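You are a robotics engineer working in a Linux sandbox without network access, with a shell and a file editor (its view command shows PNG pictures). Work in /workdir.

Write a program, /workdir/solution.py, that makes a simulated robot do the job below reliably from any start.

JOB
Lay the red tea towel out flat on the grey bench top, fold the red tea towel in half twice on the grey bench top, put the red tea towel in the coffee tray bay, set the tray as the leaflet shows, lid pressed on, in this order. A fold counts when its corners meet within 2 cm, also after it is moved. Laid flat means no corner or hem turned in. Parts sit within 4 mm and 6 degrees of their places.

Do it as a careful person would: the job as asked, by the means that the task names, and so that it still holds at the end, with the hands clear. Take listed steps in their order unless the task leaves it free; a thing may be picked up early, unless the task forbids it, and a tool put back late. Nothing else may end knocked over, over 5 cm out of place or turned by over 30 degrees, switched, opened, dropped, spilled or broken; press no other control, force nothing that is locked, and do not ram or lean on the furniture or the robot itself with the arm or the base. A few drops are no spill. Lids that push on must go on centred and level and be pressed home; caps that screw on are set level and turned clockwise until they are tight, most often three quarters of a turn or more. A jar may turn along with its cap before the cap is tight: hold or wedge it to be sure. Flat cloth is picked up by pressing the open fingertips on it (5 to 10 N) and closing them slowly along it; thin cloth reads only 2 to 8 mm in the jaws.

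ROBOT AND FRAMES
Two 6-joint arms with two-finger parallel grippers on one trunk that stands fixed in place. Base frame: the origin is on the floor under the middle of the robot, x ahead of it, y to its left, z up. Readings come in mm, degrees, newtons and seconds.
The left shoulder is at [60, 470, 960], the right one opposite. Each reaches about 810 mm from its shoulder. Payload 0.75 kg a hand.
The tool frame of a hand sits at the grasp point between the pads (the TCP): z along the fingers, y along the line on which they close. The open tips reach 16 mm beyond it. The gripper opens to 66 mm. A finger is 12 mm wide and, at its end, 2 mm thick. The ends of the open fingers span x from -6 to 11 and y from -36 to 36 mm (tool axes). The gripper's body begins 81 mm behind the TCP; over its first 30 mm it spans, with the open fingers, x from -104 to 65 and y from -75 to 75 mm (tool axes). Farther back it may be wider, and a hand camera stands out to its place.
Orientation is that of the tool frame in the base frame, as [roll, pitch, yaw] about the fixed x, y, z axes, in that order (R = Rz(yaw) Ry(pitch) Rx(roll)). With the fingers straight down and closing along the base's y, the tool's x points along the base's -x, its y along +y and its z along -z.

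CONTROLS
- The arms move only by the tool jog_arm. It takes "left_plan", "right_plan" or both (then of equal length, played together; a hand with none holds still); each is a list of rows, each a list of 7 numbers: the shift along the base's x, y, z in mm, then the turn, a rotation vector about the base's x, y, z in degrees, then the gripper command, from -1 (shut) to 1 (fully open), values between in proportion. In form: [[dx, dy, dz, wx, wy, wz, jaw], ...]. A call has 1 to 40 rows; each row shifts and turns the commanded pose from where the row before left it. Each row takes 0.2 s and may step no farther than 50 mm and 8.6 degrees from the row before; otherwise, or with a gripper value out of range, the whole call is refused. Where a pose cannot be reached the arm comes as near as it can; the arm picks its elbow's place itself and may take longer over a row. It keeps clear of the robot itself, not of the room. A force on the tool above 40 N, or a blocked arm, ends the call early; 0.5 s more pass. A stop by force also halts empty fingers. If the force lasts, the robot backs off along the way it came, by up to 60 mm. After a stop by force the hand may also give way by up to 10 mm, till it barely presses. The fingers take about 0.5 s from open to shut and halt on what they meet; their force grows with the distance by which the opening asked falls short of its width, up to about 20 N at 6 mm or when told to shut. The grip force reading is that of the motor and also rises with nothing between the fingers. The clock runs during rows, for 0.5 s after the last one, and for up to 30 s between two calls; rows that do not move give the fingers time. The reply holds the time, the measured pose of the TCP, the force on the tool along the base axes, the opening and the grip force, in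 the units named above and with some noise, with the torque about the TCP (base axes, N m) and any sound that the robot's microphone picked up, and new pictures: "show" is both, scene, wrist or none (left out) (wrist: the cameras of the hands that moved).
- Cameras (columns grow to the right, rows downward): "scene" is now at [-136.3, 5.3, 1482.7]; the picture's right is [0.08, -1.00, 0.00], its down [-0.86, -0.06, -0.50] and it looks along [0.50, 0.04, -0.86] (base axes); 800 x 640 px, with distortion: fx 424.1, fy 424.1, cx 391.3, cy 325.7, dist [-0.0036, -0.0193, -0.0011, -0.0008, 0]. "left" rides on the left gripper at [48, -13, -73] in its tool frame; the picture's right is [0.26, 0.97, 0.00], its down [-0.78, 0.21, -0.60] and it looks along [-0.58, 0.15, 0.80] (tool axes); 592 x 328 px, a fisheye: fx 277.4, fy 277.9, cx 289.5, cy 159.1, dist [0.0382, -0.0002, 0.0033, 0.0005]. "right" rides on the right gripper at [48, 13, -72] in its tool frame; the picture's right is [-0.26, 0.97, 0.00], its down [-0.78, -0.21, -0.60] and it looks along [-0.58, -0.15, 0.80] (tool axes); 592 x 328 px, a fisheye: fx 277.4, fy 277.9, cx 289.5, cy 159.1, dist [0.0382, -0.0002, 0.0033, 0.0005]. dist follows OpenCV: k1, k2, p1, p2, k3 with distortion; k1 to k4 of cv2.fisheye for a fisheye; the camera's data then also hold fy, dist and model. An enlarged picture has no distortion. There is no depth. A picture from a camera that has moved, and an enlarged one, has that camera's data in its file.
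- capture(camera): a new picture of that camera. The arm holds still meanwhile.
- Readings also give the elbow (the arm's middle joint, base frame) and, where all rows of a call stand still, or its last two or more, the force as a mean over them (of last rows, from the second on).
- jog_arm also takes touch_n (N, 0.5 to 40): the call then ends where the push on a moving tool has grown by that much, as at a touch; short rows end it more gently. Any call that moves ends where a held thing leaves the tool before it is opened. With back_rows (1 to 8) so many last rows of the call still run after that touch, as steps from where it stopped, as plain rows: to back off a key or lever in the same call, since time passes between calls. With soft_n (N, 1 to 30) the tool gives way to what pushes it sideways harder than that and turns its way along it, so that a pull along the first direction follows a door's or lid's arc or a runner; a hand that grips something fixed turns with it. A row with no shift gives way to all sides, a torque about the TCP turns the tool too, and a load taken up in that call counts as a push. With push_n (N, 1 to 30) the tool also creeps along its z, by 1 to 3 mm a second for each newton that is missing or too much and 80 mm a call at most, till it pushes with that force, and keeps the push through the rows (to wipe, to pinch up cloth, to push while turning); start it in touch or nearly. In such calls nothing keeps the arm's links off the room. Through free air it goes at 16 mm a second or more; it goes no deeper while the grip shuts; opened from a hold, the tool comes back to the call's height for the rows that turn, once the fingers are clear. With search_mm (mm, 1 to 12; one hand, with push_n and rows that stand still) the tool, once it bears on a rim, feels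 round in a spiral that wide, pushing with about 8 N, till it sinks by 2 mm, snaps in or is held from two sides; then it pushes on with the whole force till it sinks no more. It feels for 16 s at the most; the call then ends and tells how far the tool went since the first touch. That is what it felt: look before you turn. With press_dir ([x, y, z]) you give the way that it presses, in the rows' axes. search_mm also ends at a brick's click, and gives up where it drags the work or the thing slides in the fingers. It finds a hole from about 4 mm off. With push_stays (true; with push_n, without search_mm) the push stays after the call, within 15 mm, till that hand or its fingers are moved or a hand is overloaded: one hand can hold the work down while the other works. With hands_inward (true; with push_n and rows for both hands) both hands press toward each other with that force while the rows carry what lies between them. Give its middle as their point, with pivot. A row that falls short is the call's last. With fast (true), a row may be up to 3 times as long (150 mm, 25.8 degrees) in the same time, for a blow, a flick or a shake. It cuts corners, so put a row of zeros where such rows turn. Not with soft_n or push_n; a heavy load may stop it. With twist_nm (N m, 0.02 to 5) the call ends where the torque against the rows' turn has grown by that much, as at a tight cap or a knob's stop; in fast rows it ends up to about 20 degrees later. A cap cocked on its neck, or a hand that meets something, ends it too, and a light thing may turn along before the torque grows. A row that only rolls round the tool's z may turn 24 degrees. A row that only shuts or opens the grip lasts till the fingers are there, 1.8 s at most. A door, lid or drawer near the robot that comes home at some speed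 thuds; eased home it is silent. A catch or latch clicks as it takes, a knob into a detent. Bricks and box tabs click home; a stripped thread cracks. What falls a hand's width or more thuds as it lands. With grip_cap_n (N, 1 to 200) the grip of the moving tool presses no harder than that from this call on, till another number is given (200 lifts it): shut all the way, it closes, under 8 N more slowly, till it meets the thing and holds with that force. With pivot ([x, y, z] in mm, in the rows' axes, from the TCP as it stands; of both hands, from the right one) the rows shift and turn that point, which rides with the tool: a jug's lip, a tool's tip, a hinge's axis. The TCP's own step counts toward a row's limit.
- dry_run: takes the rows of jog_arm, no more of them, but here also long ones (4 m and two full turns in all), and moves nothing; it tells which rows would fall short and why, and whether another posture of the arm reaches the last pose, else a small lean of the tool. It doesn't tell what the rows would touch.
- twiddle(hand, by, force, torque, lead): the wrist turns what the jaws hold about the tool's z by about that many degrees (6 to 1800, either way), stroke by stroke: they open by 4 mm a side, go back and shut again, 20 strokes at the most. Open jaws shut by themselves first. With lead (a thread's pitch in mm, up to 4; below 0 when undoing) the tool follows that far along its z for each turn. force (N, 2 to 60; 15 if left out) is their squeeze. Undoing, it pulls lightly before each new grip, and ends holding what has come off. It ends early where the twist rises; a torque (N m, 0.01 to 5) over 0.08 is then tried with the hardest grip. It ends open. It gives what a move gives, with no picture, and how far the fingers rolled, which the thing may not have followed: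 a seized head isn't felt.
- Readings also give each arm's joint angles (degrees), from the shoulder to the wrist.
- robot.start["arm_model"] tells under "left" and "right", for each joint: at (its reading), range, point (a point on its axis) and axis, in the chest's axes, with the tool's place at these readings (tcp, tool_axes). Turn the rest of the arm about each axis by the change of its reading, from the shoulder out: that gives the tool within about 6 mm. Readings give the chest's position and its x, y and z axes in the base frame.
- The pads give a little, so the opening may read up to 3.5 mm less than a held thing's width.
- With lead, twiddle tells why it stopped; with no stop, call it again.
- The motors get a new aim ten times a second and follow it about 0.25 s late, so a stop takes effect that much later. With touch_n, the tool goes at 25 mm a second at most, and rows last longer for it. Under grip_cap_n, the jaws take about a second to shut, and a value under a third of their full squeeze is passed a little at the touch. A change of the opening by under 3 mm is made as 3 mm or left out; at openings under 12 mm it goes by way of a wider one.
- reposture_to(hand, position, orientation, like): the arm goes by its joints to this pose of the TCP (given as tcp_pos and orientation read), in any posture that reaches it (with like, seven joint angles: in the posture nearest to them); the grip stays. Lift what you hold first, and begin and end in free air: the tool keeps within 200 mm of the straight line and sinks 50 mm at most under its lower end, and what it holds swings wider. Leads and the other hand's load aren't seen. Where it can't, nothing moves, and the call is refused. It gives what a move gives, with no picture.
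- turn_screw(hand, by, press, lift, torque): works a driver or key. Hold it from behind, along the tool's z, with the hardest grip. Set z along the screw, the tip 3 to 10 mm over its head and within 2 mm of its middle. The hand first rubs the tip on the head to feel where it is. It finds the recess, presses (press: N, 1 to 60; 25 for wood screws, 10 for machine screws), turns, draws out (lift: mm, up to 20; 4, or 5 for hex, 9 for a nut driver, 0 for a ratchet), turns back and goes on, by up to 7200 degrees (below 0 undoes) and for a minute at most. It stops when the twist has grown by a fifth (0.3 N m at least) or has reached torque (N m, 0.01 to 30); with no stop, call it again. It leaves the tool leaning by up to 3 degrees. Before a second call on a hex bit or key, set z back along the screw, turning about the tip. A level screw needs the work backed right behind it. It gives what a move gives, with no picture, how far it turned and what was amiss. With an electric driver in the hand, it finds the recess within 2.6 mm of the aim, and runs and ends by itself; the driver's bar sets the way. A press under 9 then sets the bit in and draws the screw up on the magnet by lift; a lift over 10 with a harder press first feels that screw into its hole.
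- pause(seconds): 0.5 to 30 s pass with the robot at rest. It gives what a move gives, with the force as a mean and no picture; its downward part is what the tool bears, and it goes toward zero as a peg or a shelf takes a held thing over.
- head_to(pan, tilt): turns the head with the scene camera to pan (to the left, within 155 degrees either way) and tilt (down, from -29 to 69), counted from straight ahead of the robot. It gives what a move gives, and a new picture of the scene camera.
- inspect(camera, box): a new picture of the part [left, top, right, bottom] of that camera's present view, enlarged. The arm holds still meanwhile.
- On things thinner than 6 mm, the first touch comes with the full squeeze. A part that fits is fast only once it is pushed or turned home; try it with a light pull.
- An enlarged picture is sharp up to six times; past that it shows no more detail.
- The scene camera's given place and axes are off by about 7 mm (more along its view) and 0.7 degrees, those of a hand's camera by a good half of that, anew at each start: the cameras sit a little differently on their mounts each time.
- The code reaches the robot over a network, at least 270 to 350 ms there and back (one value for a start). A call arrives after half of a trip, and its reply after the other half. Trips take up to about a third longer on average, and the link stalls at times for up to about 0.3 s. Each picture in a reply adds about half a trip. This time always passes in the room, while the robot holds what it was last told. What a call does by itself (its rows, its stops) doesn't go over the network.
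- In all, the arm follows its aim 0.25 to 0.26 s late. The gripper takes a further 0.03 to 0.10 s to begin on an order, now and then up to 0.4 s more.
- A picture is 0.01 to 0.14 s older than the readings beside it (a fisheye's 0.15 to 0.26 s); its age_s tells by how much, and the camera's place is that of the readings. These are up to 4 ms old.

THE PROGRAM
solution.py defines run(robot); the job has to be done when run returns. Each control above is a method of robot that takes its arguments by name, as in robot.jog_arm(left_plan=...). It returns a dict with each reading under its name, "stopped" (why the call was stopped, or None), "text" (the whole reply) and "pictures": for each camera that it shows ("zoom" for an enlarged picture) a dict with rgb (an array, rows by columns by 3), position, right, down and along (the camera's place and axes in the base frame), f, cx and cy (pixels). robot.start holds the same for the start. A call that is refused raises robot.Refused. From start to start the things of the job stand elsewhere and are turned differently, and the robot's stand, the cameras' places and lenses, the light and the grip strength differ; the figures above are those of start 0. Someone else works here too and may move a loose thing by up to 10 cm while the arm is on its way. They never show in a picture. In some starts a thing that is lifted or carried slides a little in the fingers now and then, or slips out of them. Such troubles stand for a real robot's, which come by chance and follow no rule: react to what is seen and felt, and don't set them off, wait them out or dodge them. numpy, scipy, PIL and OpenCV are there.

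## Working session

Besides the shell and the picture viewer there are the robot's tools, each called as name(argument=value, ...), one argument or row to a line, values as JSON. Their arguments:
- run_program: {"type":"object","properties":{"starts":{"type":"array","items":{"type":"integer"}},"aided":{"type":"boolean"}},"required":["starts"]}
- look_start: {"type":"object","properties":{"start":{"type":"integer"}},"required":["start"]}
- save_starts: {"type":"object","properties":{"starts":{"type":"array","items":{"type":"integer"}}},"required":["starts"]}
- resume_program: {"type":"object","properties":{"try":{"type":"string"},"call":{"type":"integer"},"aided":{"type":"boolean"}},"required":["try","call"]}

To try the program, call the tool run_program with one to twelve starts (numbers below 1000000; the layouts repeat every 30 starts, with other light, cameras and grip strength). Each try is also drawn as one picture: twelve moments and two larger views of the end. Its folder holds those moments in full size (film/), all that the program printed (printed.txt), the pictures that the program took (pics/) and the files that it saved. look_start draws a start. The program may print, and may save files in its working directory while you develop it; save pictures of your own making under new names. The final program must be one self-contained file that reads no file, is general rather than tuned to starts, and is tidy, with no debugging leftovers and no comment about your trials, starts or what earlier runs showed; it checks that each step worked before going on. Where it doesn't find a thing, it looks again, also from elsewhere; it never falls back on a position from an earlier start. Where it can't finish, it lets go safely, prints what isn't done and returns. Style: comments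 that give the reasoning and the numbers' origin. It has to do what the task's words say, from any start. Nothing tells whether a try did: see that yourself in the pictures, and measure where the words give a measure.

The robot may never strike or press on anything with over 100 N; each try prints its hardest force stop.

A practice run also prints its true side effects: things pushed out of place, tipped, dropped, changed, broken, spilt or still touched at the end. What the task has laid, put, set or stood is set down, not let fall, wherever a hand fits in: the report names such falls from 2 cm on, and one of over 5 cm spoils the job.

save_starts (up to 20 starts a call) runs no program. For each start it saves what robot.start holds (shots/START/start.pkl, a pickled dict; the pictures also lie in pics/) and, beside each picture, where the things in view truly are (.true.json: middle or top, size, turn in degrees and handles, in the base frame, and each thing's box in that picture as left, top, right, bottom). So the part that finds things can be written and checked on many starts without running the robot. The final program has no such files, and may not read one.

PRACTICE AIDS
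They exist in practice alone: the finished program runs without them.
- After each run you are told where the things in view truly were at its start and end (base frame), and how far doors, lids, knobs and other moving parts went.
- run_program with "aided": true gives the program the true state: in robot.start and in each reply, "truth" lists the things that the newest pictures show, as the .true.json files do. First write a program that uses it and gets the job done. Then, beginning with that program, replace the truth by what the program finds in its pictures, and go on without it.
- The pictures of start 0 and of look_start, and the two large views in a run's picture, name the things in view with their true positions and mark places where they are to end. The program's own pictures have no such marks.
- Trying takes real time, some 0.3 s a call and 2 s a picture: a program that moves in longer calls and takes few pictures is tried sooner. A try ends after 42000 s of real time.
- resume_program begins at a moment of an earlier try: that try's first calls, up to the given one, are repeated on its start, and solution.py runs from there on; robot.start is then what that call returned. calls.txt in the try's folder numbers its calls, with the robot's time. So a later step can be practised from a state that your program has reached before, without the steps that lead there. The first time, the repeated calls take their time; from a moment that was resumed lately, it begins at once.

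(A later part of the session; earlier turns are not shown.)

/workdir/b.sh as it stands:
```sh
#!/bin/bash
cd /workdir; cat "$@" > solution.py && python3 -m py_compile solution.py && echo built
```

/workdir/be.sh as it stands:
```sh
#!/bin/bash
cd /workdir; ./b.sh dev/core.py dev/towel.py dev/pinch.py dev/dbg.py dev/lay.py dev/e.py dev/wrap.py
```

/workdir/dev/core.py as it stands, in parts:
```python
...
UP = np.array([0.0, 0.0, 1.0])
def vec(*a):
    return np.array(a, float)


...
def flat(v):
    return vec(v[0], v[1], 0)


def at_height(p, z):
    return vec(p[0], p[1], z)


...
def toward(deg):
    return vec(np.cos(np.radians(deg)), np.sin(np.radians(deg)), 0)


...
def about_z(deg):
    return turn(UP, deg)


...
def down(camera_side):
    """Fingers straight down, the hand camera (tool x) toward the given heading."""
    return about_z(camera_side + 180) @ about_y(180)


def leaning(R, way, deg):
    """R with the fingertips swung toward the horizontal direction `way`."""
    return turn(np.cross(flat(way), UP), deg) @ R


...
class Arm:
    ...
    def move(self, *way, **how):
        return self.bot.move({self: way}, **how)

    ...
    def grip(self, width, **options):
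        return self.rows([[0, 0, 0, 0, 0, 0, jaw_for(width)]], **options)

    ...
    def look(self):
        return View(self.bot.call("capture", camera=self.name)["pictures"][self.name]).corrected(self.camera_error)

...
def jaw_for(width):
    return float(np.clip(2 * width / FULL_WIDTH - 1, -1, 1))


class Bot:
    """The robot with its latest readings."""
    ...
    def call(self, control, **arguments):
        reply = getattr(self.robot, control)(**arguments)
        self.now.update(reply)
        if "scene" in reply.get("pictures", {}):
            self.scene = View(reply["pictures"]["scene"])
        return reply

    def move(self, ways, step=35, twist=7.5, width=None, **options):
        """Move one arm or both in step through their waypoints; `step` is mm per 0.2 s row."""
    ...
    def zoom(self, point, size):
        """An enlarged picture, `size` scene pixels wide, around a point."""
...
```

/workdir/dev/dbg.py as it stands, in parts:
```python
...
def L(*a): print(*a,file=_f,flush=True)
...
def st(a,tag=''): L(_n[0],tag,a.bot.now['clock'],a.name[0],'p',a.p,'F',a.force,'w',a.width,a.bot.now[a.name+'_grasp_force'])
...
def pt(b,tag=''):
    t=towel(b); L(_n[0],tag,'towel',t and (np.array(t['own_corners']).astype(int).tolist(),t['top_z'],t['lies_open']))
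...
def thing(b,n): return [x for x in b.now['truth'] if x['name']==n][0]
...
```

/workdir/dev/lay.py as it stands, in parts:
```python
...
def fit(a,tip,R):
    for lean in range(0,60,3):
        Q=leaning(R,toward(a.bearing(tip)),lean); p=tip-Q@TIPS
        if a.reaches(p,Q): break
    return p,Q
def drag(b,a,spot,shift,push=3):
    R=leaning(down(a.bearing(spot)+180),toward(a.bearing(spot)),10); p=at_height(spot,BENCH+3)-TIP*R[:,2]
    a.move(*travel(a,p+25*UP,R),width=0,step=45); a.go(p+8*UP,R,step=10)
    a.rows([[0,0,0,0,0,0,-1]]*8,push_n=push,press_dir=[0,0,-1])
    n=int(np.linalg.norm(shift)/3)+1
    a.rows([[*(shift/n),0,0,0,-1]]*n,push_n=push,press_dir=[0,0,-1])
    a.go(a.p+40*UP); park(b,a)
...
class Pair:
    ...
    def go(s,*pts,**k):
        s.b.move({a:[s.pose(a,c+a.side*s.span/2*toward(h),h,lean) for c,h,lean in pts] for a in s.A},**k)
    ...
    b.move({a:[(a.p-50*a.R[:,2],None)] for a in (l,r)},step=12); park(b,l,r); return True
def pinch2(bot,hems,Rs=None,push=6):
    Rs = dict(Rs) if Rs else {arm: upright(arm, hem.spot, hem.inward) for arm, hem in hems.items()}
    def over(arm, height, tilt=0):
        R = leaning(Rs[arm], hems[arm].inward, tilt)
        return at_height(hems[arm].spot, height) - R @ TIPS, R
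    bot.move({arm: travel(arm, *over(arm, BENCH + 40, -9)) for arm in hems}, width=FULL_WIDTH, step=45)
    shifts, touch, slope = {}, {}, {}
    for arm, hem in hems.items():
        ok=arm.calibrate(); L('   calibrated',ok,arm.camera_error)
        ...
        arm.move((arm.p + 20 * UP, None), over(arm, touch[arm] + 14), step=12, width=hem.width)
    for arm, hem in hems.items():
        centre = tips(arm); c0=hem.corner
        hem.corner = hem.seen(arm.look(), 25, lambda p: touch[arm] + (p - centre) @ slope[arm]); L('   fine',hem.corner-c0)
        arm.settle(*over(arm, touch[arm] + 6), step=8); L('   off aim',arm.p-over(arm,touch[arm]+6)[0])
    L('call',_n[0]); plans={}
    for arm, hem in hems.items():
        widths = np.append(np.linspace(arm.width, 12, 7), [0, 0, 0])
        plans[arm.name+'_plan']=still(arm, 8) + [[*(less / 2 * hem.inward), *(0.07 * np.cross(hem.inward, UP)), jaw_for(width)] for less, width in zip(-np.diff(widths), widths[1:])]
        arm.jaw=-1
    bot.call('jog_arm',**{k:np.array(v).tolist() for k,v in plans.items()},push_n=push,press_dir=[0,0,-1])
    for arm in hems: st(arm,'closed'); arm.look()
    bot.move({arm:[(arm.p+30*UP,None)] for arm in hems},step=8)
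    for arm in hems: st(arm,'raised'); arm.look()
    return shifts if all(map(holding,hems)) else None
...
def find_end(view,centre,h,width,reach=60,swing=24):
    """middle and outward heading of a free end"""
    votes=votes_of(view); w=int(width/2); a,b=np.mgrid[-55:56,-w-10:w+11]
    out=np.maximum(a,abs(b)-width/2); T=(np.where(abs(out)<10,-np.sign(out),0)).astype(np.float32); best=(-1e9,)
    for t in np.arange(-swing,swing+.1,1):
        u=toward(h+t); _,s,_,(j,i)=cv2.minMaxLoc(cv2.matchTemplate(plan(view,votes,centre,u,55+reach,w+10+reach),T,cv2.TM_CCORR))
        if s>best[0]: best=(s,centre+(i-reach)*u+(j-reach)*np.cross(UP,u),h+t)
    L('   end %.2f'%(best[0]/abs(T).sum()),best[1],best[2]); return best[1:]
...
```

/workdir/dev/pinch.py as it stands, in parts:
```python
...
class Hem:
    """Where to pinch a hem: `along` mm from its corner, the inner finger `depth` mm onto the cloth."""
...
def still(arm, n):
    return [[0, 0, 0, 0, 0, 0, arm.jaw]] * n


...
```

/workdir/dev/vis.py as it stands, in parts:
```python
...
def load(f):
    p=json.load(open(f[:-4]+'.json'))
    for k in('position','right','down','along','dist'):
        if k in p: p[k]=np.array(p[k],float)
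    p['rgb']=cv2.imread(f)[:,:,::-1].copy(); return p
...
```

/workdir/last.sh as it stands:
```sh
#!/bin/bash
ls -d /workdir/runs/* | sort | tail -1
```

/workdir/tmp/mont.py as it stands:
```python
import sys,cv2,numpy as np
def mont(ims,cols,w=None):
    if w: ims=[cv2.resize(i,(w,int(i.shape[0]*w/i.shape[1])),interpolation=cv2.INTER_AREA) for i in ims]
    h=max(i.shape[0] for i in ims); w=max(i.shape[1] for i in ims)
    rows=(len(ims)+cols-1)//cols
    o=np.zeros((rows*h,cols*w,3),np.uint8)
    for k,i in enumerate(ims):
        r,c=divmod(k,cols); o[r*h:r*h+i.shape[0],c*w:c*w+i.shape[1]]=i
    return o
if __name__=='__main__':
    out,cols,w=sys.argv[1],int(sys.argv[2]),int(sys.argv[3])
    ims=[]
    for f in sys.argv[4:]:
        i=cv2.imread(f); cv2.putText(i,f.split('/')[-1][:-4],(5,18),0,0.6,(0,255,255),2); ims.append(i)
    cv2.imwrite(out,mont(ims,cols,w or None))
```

View /workdir/tmp/m.png

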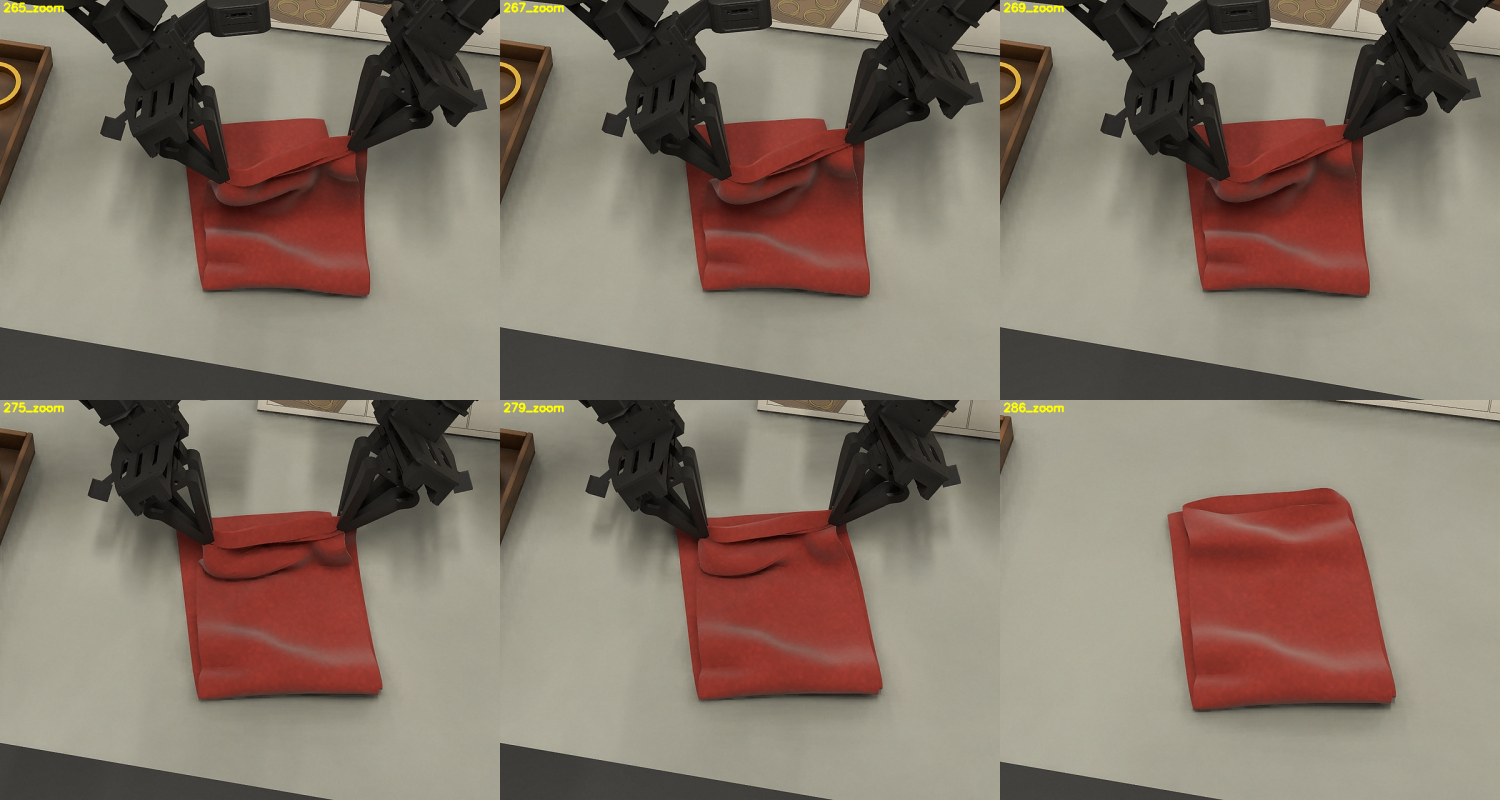

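```bash
cd /workdir
cat > dev/e.py <<'E'
def run(robot):
    b=Bot(robot); l,r=b.left,b.right; b.call('head_to',pan=25,tilt=50); tray=vec(*thing(b,'coffee tray')['middle']); L(tray)
    v=b.zoom(vec(400,0,740),240); end,h=find_end(v,vec(480,20,740),10,150); u=toward(h); e=toward(h+90)
    H={l:Hem(end+75*e,-e,-u,78,46)}
    sh=pinch2(b,H); b.zoom(vec(420,0,760),240); pt(b); L('call',_n[0])
    if sh is None: return
    R=l.R; m=flat(l.tips); bay=at_height(tray,745)+vec(0,83,0); Q=about_z(-h)@leaning(R,toward(h-90),-20)
    l.move(*[fit(l,p,R) for p in (m+830*UP-20*u,m+930*UP-90*u,m+985*UP-110*u)],step=15); b.zoom(vec(400,0,860),300); pt(b,'up'); st(l)
    l.move(*[fit(l,bay+vec(x,0,z),Q) for x,z in ((-150,240),(-150,190))],step=25); b.zoom(bay+80*UP,300); pt(b,'over')
    l.move(*[fit(l,bay+vec(x,0,z),Q) for x,z in ((-60,160),(20,105))],step=10); b.zoom(bay+40*UP,260); pt(b)
    l.move(*[fit(l,bay+vec(x,0,z),Q) for x,z in ((62,50),(74,26))],step=10); b.zoom(bay+40*UP,260); l.look(); pt(b); st(l); L('call',_n[0])
    l.grip(40); b.call('pause',seconds=.5); l.go(l.p+60*UP,step=10); l.go(l.p+vec(-100,-200,100)); b.zoom(bay,200); pt(b,'end'); L('call',_n[0])
E
./be.sh
```

```text
built
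```

resume_program(
  try="runs/061_start2",
  call=235,
  aided=true,
)

```text
start 2: the program ran to its end; ended at 440 s after 1 calls; force stops 0; side effects: none; picture: runs/062_start2/film.png
truly, at the start (base frame, mm): red tea towel middle [332.0, 327.0, 761.0], its own corners [[353.0, 397.0, 743.0], [428.0, 305.0, 763.0], [341.0, 194.0, 741.0], [248.0, 415.0, 741.0]], 26% lying open; grey bench top top [575.0, 10.0, 740.0], turned -90.0 degrees; coffee tray bay top [395.0, -17.0, 745.0], turned -90.0 degrees; espresso cup middle [280.0, -345.0, 777.0], turned -94.0 degrees; espresso cup middle [364.0, -351.0, 777.0], turned -94.0 degrees; espresso cup middle [275.0, -429.0, 777.0], turned -94.0 degrees; espresso cup middle [345.0, -438.0, 777.0], turned 4.0 degrees; sugar pot middle [448.0, -356.0, 779.0], turned -94.0 degrees; milk flask middle [535.0, -395.0, 786.0], turned 73.0 degrees; sugar pot lid middle [455.0, -427.0, 762.0], turned 178.0 degrees; coffee tray middle [395.0, -100.0, 755.0], turned -90.0 degrees; crockery board middle [397.0, -395.0, 744.0], turned -94.0 degrees; leaflet middle [705.0, -180.0, 873.0], turned -90.0 degrees
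truly, at the end (base frame, mm): red tea towel middle [387.0, -10.0, 745.0], its own corners [[489.0, -51.0, 743.0], [500.0, -51.0, 743.0], [485.0, -57.0, 748.0], [490.0, -51.0, 741.0]], 27% lying open; grey bench top top [575.0, 10.0, 740.0], turned -90.0 degrees; coffee tray bay top [394.0, 513.0, 745.0], turned -91.0 degrees; espresso cup middle [280.0, -345.0, 777.0], turned -94.0 degrees; espresso cup middle [364.0, -351.0, 777.0], turned -94.0 degrees; espresso cup middle [275.0, -429.0, 777.0], turned -94.0 degrees; espresso cup middle [345.0, -438.0, 777.0], turned 4.0 degrees; sugar pot middle [448.0, -356.0, 779.0], turned -94.0 degrees; milk flask middle [535.0, -395.0, 786.0], turned 73.0 degrees; sugar pot lid middle [455.0, -427.0, 762.0], turned 178.0 degrees; coffee tray middle [392.0, 430.0, 755.0], turned -91.0 degrees; crockery board middle [397.0, -395.0, 744.0], turned -94.0 degrees
```

```bash
cd /workdir; d=$(./last.sh); cat $d/log.txt; python3 tmp/mont.py tmp/m.png 4 400 $(ls $d/pics/*zoom.png | tail -6) $(ls $d/pics/*left.png | tail -3|head -2)
```

```text
Traceback (most recent call last):
  File "solution.py", line 800, in run
    try: _run(robot)
         ~~~~^^^^^^^
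  File "solution.py", line 787, in run
    b=Bot(robot); l,r=b.left,b.right; b.call('head_to',pan=25,tilt=50); tray=vec(*thing(b,'coffee tray')['middle']); L(tray)
                                                                                  ~~~~~~~~~~~~~~~~~~~~~~^^^^^^^^^^
KeyError: 'middle'
ls: cannot access '/workdir/runs/062_start2/pics/*left.png': No such file or directory
```

View /workdir/tmp/m.png

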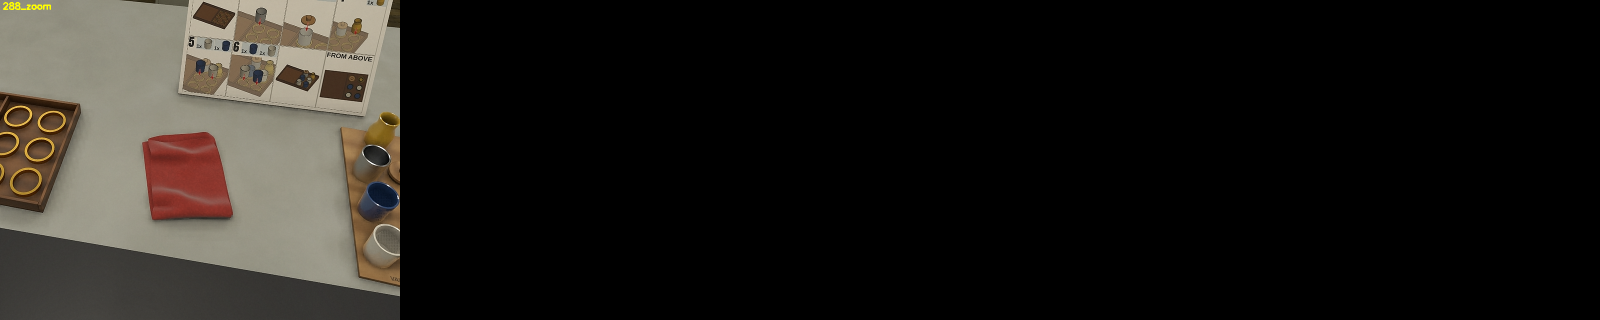

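```bash
cd /workdir; python3 -c "
import json
t=json.load(open('shots/2/pics/000_scene.true.json'))
t=t if isinstance(t,list) else t['things']
for x in t[2:4]+t[7:]: print({k:v for k,v in x.items() if k!='box'})"; sed -i "s/tray=vec(\*thing(b,'coffee tray')\['middle'\])/tray=vec(392,430,755)/" dev/e.py; ./be.sh
```

```text
{'name': 'coffee tray bay', 'top': [395.0, -17.0, 745.0], 'size': [186.0, 240.0], 'yaw': -90.0}
{'name': 'espresso cup', 'centre': [280.0, -345.0, 777.0], 'size': [54.0, 53.0, 58.0], 'yaw': -94.0, 'tilt': 0, 'foot_top_z': [748.0, 806.0]}
{'name': 'sugar pot', 'centre': [448.0, -356.0, 779.0], 'size': [51.0, 50.0, 62.0], 'yaw': -94.0, 'tilt': 0, 'foot_top_z': [748.0, 810.0]}
{'name': 'milk flask', 'centre': [535.0, -395.0, 786.0], 'size': [49.0, 48.0, 75.0], 'yaw': 73.0, 'tilt': 0, 'foot_top_z': [748.0, 823.0]}
{'name': 'sugar pot lid', 'centre': [455.0, -427.0, 762.0], 'size': [53.0, 53.0, 29.0], 'yaw': 178.0, 'tilt': 0, 'foot_top_z': [748.0, 777.0]}
{'name': 'coffee tray', 'centre': [395.0, -100.0, 755.0], 'size': [370.0, 256.0, 30.0], 'yaw': -90.0, 'tilt': 0, 'foot_top_z': [740.0, 770.0]}
{'name': 'crockery board', 'centre': [397.0, -395.0, 744.0], 'size': [150.0, 330.0, 8.0], 'yaw': -94.0, 'tilt': 0, 'foot_top_z': [740.0, 748.0]}
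{'name': 'leaflet', 'centre': [705.0, -180.0, 873.0], 'size': [420.0, 193.0, 265.0], 'yaw': -90.0, 'tilt': 0, 'foot_top_z': [740.0, 1005.0]}
built
```

resume_program(
  try="runs/061_start2",
  call=235,
  aided=true,
)

```text
start 2: the program ran to its end; ended at 499 s after 33 calls; force stops 0; side effects: none; picture: runs/063_start2/film.png
truly, at the start (base frame, mm): red tea towel middle [332.0, 327.0, 761.0], its own corners [[353.0, 397.0, 743.0], [428.0, 305.0, 763.0], [341.0, 194.0, 741.0], [248.0, 415.0, 741.0]], 26% lying open; grey bench top top [575.0, 10.0, 740.0], turned -90.0 degrees; coffee tray bay top [395.0, -17.0, 745.0], turned -90.0 degrees; espresso cup middle [280.0, -345.0, 777.0], turned -94.0 degrees; espresso cup middle [364.0, -351.0, 777.0], turned -94.0 degrees; espresso cup middle [275.0, -429.0, 777.0], turned -94.0 degrees; espresso cup middle [345.0, -438.0, 777.0], turned 4.0 degrees; sugar pot middle [448.0, -356.0, 779.0], turned -94.0 degrees; milk flask middle [535.0, -395.0, 786.0], turned 73.0 degrees; sugar pot lid middle [455.0, -427.0, 762.0], turned 178.0 degrees; coffee tray middle [395.0, -100.0, 755.0], turned -90.0 degrees; crockery board middle [397.0, -395.0, 744.0], turned -94.0 degrees; leaflet middle [705.0, -180.0, 873.0], turned -90.0 degrees
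truly, at the end (base frame, mm): red tea towel middle [326.0, 469.0, 759.0], its own corners [[205.0, 340.0, 743.0], [483.0, 464.0, 747.0], [472.0, 454.0, 752.0], [204.0, 338.0, 741.0]], 37% lying open; grey bench top top [575.0, 10.0, 740.0], turned -90.0 degrees; coffee tray bay top [394.0, 513.0, 745.0], turned -91.0 degrees; espresso cup middle [280.0, -345.0, 777.0], turned -94.0 degrees; espresso cup middle [364.0, -351.0, 777.0], turned -94.0 degrees; espresso cup middle [275.0, -429.0, 777.0], turned -94.0 degrees; espresso cup middle [345.0, -438.0, 777.0], turned 4.0 degrees; sugar pot middle [448.0, -356.0, 779.0], turned -94.0 degrees; milk flask middle [535.0, -395.0, 786.0], turned 73.0 degrees; sugar pot lid middle [455.0, -427.0, 762.0], turned 178.0 degrees; coffee tray middle [392.0, 430.0, 755.0], turned -91.0 degrees; crockery board middle [397.0, -395.0, 744.0], turned -94.0 degrees
```

```bash
cd /workdir; d=$(./last.sh); cat $d/log.txt; python3 tmp/mont.py tmp/m.png 4 400 $(ls $d/pics/*zoom.png | tail -6) $(ls $d/pics/*left.png | tail -3|head -2)
```

```text
[392. 430. 755.]
   end 0.76 [490.7  11.6 740. ] 16.0
   calibrated True [-2.4  2.9 -9.3 -0.1 -0.1 -0. ]
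   coarse [-4.8 -1.4  0. ]
   STOP 8 stopped in row 19 (left hand): the torque grew by the amount asked; the commanded pose is now the me
   level 3.9 [472.6   2.  746.5]
   fine [0. 0. 0.]
   off aim [ 0.2  0.1 -0.2]
call 14
15 closed 467.0 l p [463.1  -6.3 765. ] F [-0.4  3.   7.8] w 2.8 12.5
17 raised 469.2 l p [447.1  -6.5 769.9] F [ 7.  -7.8 -3.1] w 2.8 12.1
19  towel ([[473, -52, 743], [480, -45, 754], [474, -56, 760], [474, -51, 741]], 765.0, 0.25)
call 19
21 up towel ([[475, -51, 743], [380, -61, 982], [376, -71, 981], [476, -51, 741]], 992.0, 0.21)
21  474.9 l p [338.3 -35.2 997.8] F [ 0.5 -0.7 -2.7] w 2.8 12.3
23 over towel ([[211, 326, 743], [270, 470, 929], [262, 462, 927], [210, 325, 741]], 957.0, 0.26)
25  towel ([[208, 331, 743], [428, 461, 839], [418, 453, 841], [207, 330, 741]], 867.0, 0.33)
28  towel ([[205, 340, 743], [482, 463, 754], [473, 454, 760], [204, 338, 741]], 792.0, 0.35)
28  490.4 l p [467.3 507.9 786.6] F [-5.2  1.1  2.3] w 2.8 11.6
call 28
33 end towel ([[205, 340, 743], [483, 464, 747], [472, 454, 752], [204, 338, 741]], 791.0, 0.37)
call 33
```

View /workdir/tmp/m.png

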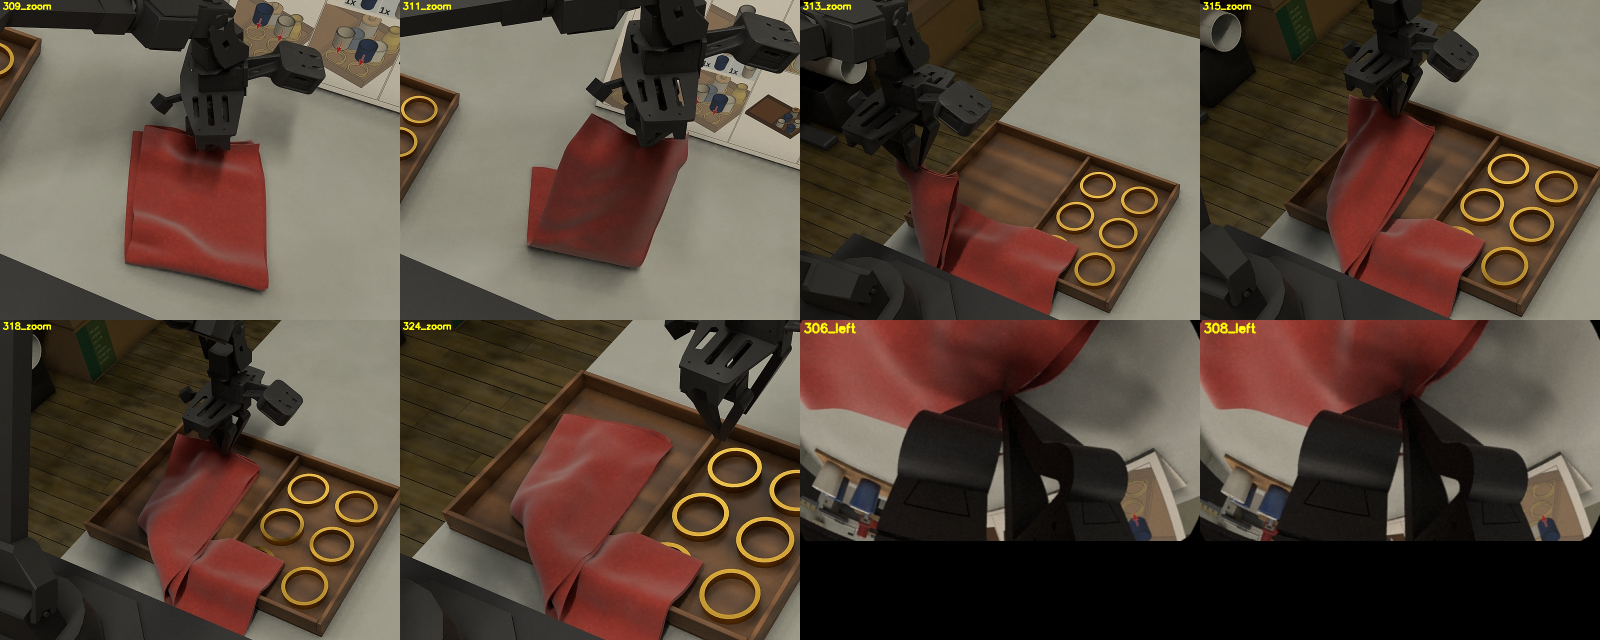

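```bash
cd /workdir
cat > dev/e.py <<'E'
def run(robot):
    b=Bot(robot); l,r=b.left,b.right; b.call('head_to',pan=25,tilt=50); tray=vec(392,430,755)
    v=b.zoom(vec(400,0,740),240); end,h=find_end(v,vec(290,-25,740),190,150); h-=180; u=toward(h); e=toward(h+90)
    H={l:Hem(end+75*e,-e,u,75,40)}
    sh=pinch2(b,H); b.zoom(vec(400,0,760),240); pt(b); L('call',_n[0])
    if sh is None: return
    R=l.R; m=flat(l.tips); bay=at_height(tray,745)+vec(0,83,0); Q=leaning(down(90),toward(0),20)
    l.move(*[fit(l,p,R) for p in (m+830*UP+15*u,m+930*UP+70*u,m+985*UP+120*u)],step=15); b.zoom(vec(400,0,860),300); pt(b,'up'); st(l)
    l.move(*[fit(l,bay+vec(x,y,z),Q) for x,y,z in ((100,-250,250),(170,0,250),(170,0,190))],step=22); b.zoom(bay+vec(100,0,80),300); pt(b,'over')
    l.move(*[fit(l,bay+vec(x,0,z),Q) for x,z in ((80,165),(0,110))],step=10); b.zoom(bay+vec(50,0,40),260); pt(b)
    l.move(*[fit(l,bay+vec(x,0,z),Q) for x,z in ((-65,55),(-92,28))],step=10); b.zoom(bay+40*UP,260); l.look(); pt(b); st(l); L('call',_n[0])
    l.grip(36); b.call('pause',seconds=.5); l.go(l.p+60*UP,step=10); l.go(l.p+vec(0,-250,100)); b.zoom(bay,200); pt(b,'end'); L('call',_n[0])
E
./be.sh
```

```text
built
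```

resume_program(
  try="runs/061_start2",
  call=235,
  aided=true,
)

```text
start 2: the program ran to its end; ended at 501 s after 33 calls; force stops 0; side effects: none; picture: runs/064_start2/film.png
truly, at the start (base frame, mm): red tea towel middle [332.0, 327.0, 761.0], its own corners [[353.0, 397.0, 743.0], [428.0, 305.0, 763.0], [341.0, 194.0, 741.0], [248.0, 415.0, 741.0]], 26% lying open; grey bench top top [575.0, 10.0, 740.0], turned -90.0 degrees; coffee tray bay top [395.0, -17.0, 745.0], turned -90.0 degrees; espresso cup middle [280.0, -345.0, 777.0], turned -94.0 degrees; espresso cup middle [364.0, -351.0, 777.0], turned -94.0 degrees; espresso cup middle [275.0, -429.0, 777.0], turned -94.0 degrees; espresso cup middle [345.0, -438.0, 777.0], turned 4.0 degrees; sugar pot middle [448.0, -356.0, 779.0], turned -94.0 degrees; milk flask middle [535.0, -395.0, 786.0], turned 73.0 degrees; sugar pot lid middle [455.0, -427.0, 762.0], turned 178.0 degrees; coffee tray middle [395.0, -100.0, 755.0], turned -90.0 degrees; crockery board middle [397.0, -395.0, 744.0], turned -94.0 degrees; leaflet middle [705.0, -180.0, 873.0], turned -90.0 degrees
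truly, at the end (base frame, mm): red tea towel middle [425.0, 506.0, 762.0], its own corners [[493.0, 456.0, 747.0], [548.0, 533.0, 741.0], [473.0, 444.0, 752.0], [486.0, 428.0, 747.0]], 29% lying open; grey bench top top [575.0, 10.0, 740.0], turned -90.0 degrees; coffee tray bay top [394.0, 513.0, 745.0], turned -91.0 degrees; espresso cup middle [280.0, -345.0, 777.0], turned -94.0 degrees; espresso cup middle [364.0, -351.0, 777.0], turned -94.0 degrees; espresso cup middle [275.0, -429.0, 777.0], turned -94.0 degrees; espresso cup middle [345.0, -438.0, 777.0], turned 4.0 degrees; sugar pot middle [448.0, -356.0, 779.0], turned -94.0 degrees; milk flask middle [535.0, -395.0, 786.0], turned 73.0 degrees; sugar pot lid middle [455.0, -427.0, 762.0], turned 178.0 degrees; coffee tray middle [392.0, 430.0, 755.0], turned -91.0 degrees; crockery board middle [397.0, -395.0, 744.0], turned -94.0 degrees
```

```bash
cd /workdir; d=$(./last.sh); cat $d/log.txt; python3 tmp/mont.py tmp/m.png 4 400 $(ls $d/pics/*zoom.png | tail -6) $(ls $d/pics/*left.png | tail -3|head -2)
```

```text
   end 0.74 [291.5 -31.8 740. ] 192.0
   calibrated True [-2.6  3.2 -9.9 -0.1 -0.1  0. ]
   coarse [-0.2  1.   0. ]
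   STOP 8 stopped in row 18 (left hand): the torque grew by the amount asked; the commanded pose is now the me
   level 2.9 [307.5 -27.6 744.4]
   fine [-2.  -0.4  0. ]
   off aim [-1.9  2.8 -5.4]
call 14
15 closed 467.2 l p [316.8 -36.2 761.6] F [-3.2  1.6  8.1] w 10.5 25.4
17 raised 469.6 l p [324.5 -27.3 771.8] F [ 2.2 -3.6 -2.6] w 9.8 23.3
19  towel ([[488, -67, 742], [499, -68, 742], [485, -74, 749], [489, -66, 741]], 772.0, 0.25)
call 19
21 up towel ([[371, 35, 741], [482, 49, 741], [497, -23, 823], [440, -61, 805]], 1004.0, 0.13)
21  475.2 l p [ 443.3    4.6 1002.4] F [ 4.  -4.8 -0.8] w 9.8 23.0
23 over towel ([[486, 459, 747], [595, 569, 741], [566, 465, 769], [552, 458, 748]], 953.0, 0.17)
25  towel ([[497, 456, 747], [578, 566, 741], [531, 456, 769], [540, 439, 759]], 871.0, 0.24)
    26 left hand out of reach, approached as far as the arm can: row 13 (row 13: joint 6 at its end (1 is at the shoulder); short by 6.0 mm and 1.0
28  towel ([[493, 456, 747], [548, 533, 741], [474, 444, 752], [486, 428, 747]], 804.0, 0.28)
28  491.5 l p [308.8 508.7 802.3] F [ 0.2 -0.1  0.7] w 9.8 23.5
call 28
33 end towel ([[493, 456, 747], [548, 533, 741], [473, 444, 752], [486, 428, 747]], 786.0, 0.29)
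call 33
```

View /workdir/tmp/m.png

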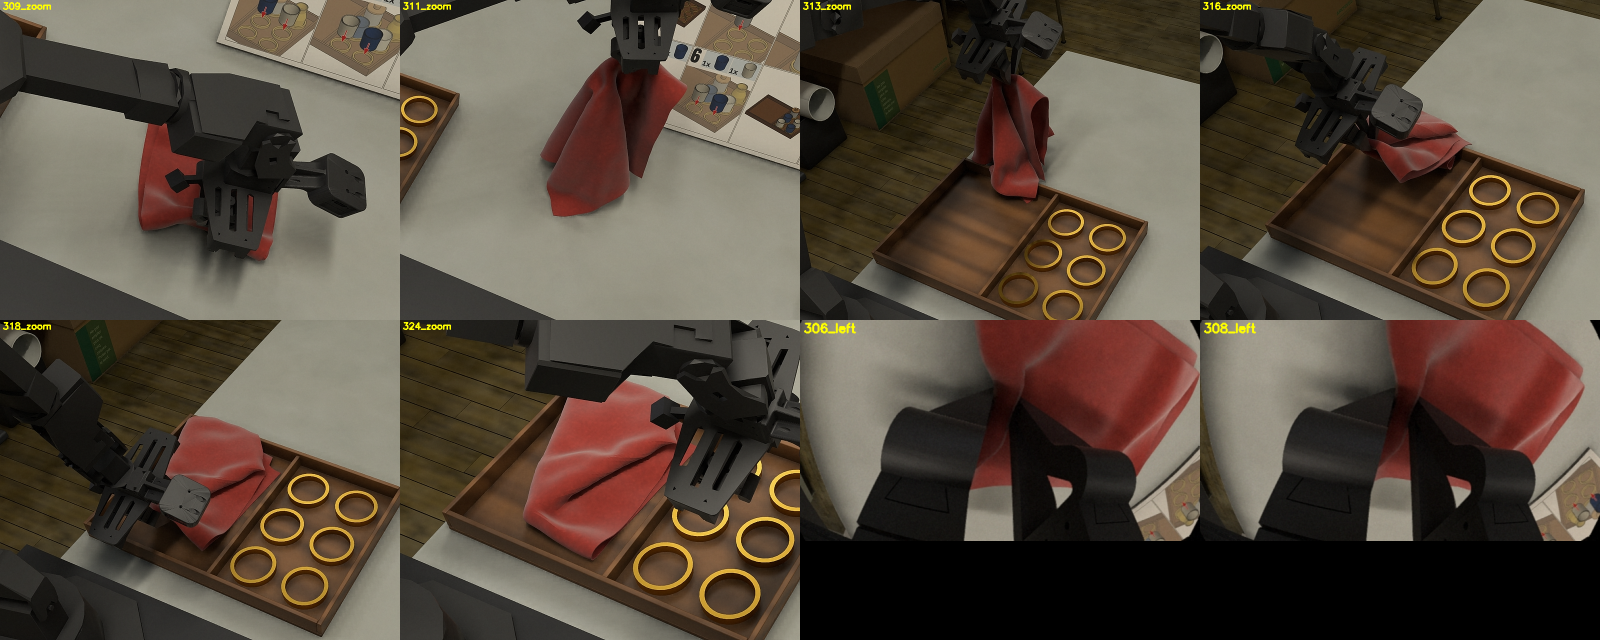

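```bash
cd /workdir
python3 - <<'E'
s=open('dev/lay.py').read()
s=s.replace("def pinch2(bot,hems,Rs=None,push=6):","def pinch2(bot,hems,Rs=None,push=6,thick=0.2,sweep=1.0,bias=0.0):")
s=s.replace("""        plans[arm.name+'_plan']=still(arm, 8) + [[*(less / 2 * hem.inward), *(0.07 * np.cross(hem.inward, UP)), jaw_for(width)] for less, width in zip(-np.diff(widths), widths[1:])]
""","""        rolls = np.diff(np.degrees(thick / np.maximum(widths, 14))); rolls[0] += bias
        plans[arm.name+'_plan']=still(arm, 8) + [[*(sweep * less / 2 * hem.inward), *(roll * np.cross(hem.inward, UP)), jaw_for(width)] for less, roll, width in zip(-np.diff(widths), rolls, widths[1:])]
""")
s=s.replace("bot.move({arm:[(arm.p+30*UP,None)] for arm in hems},step=8)","bot.move({arm:[(arm.p+40*UP,None)] for arm in hems},step=8)")
open('dev/lay.py','w').write(s)
E
cat > dev/e.py <<'E'
def run(robot):
    b=Bot(robot); l,r=b.left,b.right; b.call('head_to',pan=25,tilt=50); tray=vec(392,430,755)
    drag(b,l,vec(392,-8,740),vec(-15,105,0)); v=b.zoom(vec(380,90,740),240); pt(b,'dragged'); L('call',_n[0]); end,h=find_end(v,vec(475,115,740),10,150); u=toward(h); e=toward(h+90)
    H={l:Hem(end+75*e,-e,-u,78,48)}
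    sh=pinch2(b,H,thick=3,bias=0.7); b.zoom(vec(420,90,760),240); pt(b); L('call',_n[0])
    if sh is None or l.width<4: return
    R=l.R; m=flat(l.tips); bay=at_height(tray,745)+vec(0,83,0); Q=down(90)
    l.move(*[fit(l,p,R) for p in (m+830*UP-20*u,m+930*UP-90*u,m+985*UP-110*u)],step=15); b.zoom(vec(400,90,860),300); pt(b,'up'); st(l)
    l.move(*[fit(l,bay+vec(x,0,z),Q) for x,z in ((-140,240),(-140,190))],step=25); b.zoom(bay+80*UP,300); pt(b,'over')
    l.move(*[fit(l,bay+vec(x,0,z),Q) for x,z in ((-60,160),(20,105))],step=10); b.zoom(bay+40*UP,260); pt(b)
    l.move(*[fit(l,bay+vec(x,0,z),Q) for x,z in ((62,50),(74,26))],step=10); b.zoom(bay+40*UP,260); l.look(); pt(b); st(l); L('call',_n[0])
    l.grip(40); b.call('pause',seconds=.5); l.go(l.p+60*UP,step=10); l.go(l.p+vec(-50,150,150)); b.zoom(bay,200); pt(b,'end'); L('call',_n[0])
E
./be.sh
```

```text
built
```

resume_program(
  try="runs/061_start2",
  call=235,
  aided=true,
)

```text
start 2: the program ran to its end; ended at 494 s after 25 calls; force stops 0; side effects: ct towel is still touched; picture: runs/065_start2/film.png
truly, at the start (base frame, mm): red tea towel middle [332.0, 327.0, 761.0], its own corners [[353.0, 397.0, 743.0], [428.0, 305.0, 763.0], [341.0, 194.0, 741.0], [248.0, 415.0, 741.0]], 26% lying open; grey bench top top [575.0, 10.0, 740.0], turned -90.0 degrees; coffee tray bay top [395.0, -17.0, 745.0], turned -90.0 degrees; espresso cup middle [280.0, -345.0, 777.0], turned -94.0 degrees; espresso cup middle [364.0, -351.0, 777.0], turned -94.0 degrees; espresso cup middle [275.0, -429.0, 777.0], turned -94.0 degrees; espresso cup middle [345.0, -438.0, 777.0], turned 4.0 degrees; sugar pot middle [448.0, -356.0, 779.0], turned -94.0 degrees; milk flask middle [535.0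, -395.0, 786.0], turned 73.0 degrees; sugar pot lid middle [455.0, -427.0, 762.0], turned 178.0 degrees; coffee tray middle [395.0, -100.0, 755.0], turned -90.0 degrees; crockery board middle [397.0, -395.0, 744.0], turned -94.0 degrees; leaflet middle [705.0, -180.0, 873.0], turned -90.0 degrees
truly, at the end (base frame, mm): red tea towel middle [371.0, 79.0, 753.0], its own corners [[453.0, 65.0, 776.0], [457.0, 59.0, 781.0], [443.0, 89.0, 810.0], [450.0, 62.0, 768.0]], 22% lying open; grey bench top top [575.0, 10.0, 740.0], turned -90.0 degrees; coffee tray bay top [394.0, 513.0, 745.0], turned -91.0 degrees; espresso cup middle [280.0, -345.0, 777.0], turned -94.0 degrees; espresso cup middle [364.0, -351.0, 777.0], turned -94.0 degrees; espresso cup middle [275.0, -429.0, 777.0], turned -94.0 degrees; espresso cup middle [345.0, -438.0, 777.0], turned 4.0 degrees; sugar pot middle [448.0, -356.0, 779.0], turned -94.0 degrees; milk flask middle [535.0, -395.0, 786.0], turned 73.0 degrees; sugar pot lid middle [455.0, -427.0, 762.0], turned 178.0 degrees; coffee tray middle [392.0, 430.0, 755.0], turned -91.0 degrees; crockery board middle [397.0, -395.0, 744.0], turned -94.0 degrees; leaflet middle [705.0, -180.0, 873.0], turned -90.0 degrees
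```

```bash
cd /workdir; d=$(./last.sh); cat $d/log.txt; python3 tmp/mont.py tmp/m.png 4 400 $(ls $d/pics/*zoom.png | tail -n +2 | head -7) $(ls $d/pics/*left.png | head -5|tail -3)
```

```text
8 dragged towel ([[481, 56, 743], [492, 57, 742], [478, 49, 748], [482, 57, 741]], 764.0, 0.27)
call 8
   end 0.76 [474.5 121.3 740. ] 23.0
   calibrated True [-2.4  1.6 -9.4 -0.  -0.1 -0.1]
   coarse [-7.4 -3.1  0. ]
   STOP 14 stopped in row 19 (left hand): the torque grew by the amount asked; the commanded pose is now the me
   level 3.9 [452.8 110.6 743.4]
   fine [0.9 0.4 0. ]
   off aim [ 0.1 -1.1  1. ]
call 20
21 closed 489.9 l p [441.   88.8 759.9] F [ 6.2 -2.5  9.9] w 4.2 27.1
23 raised 492.5 l p [430.4  91.7 778.7] F [ 5.5 -4.2 -2.1] w 3.8 26.9
25  towel ([[453, 65, 776], [457, 59, 781], [443, 89, 810], [450, 62, 768]], 810.0, 0.22)
call 25
```

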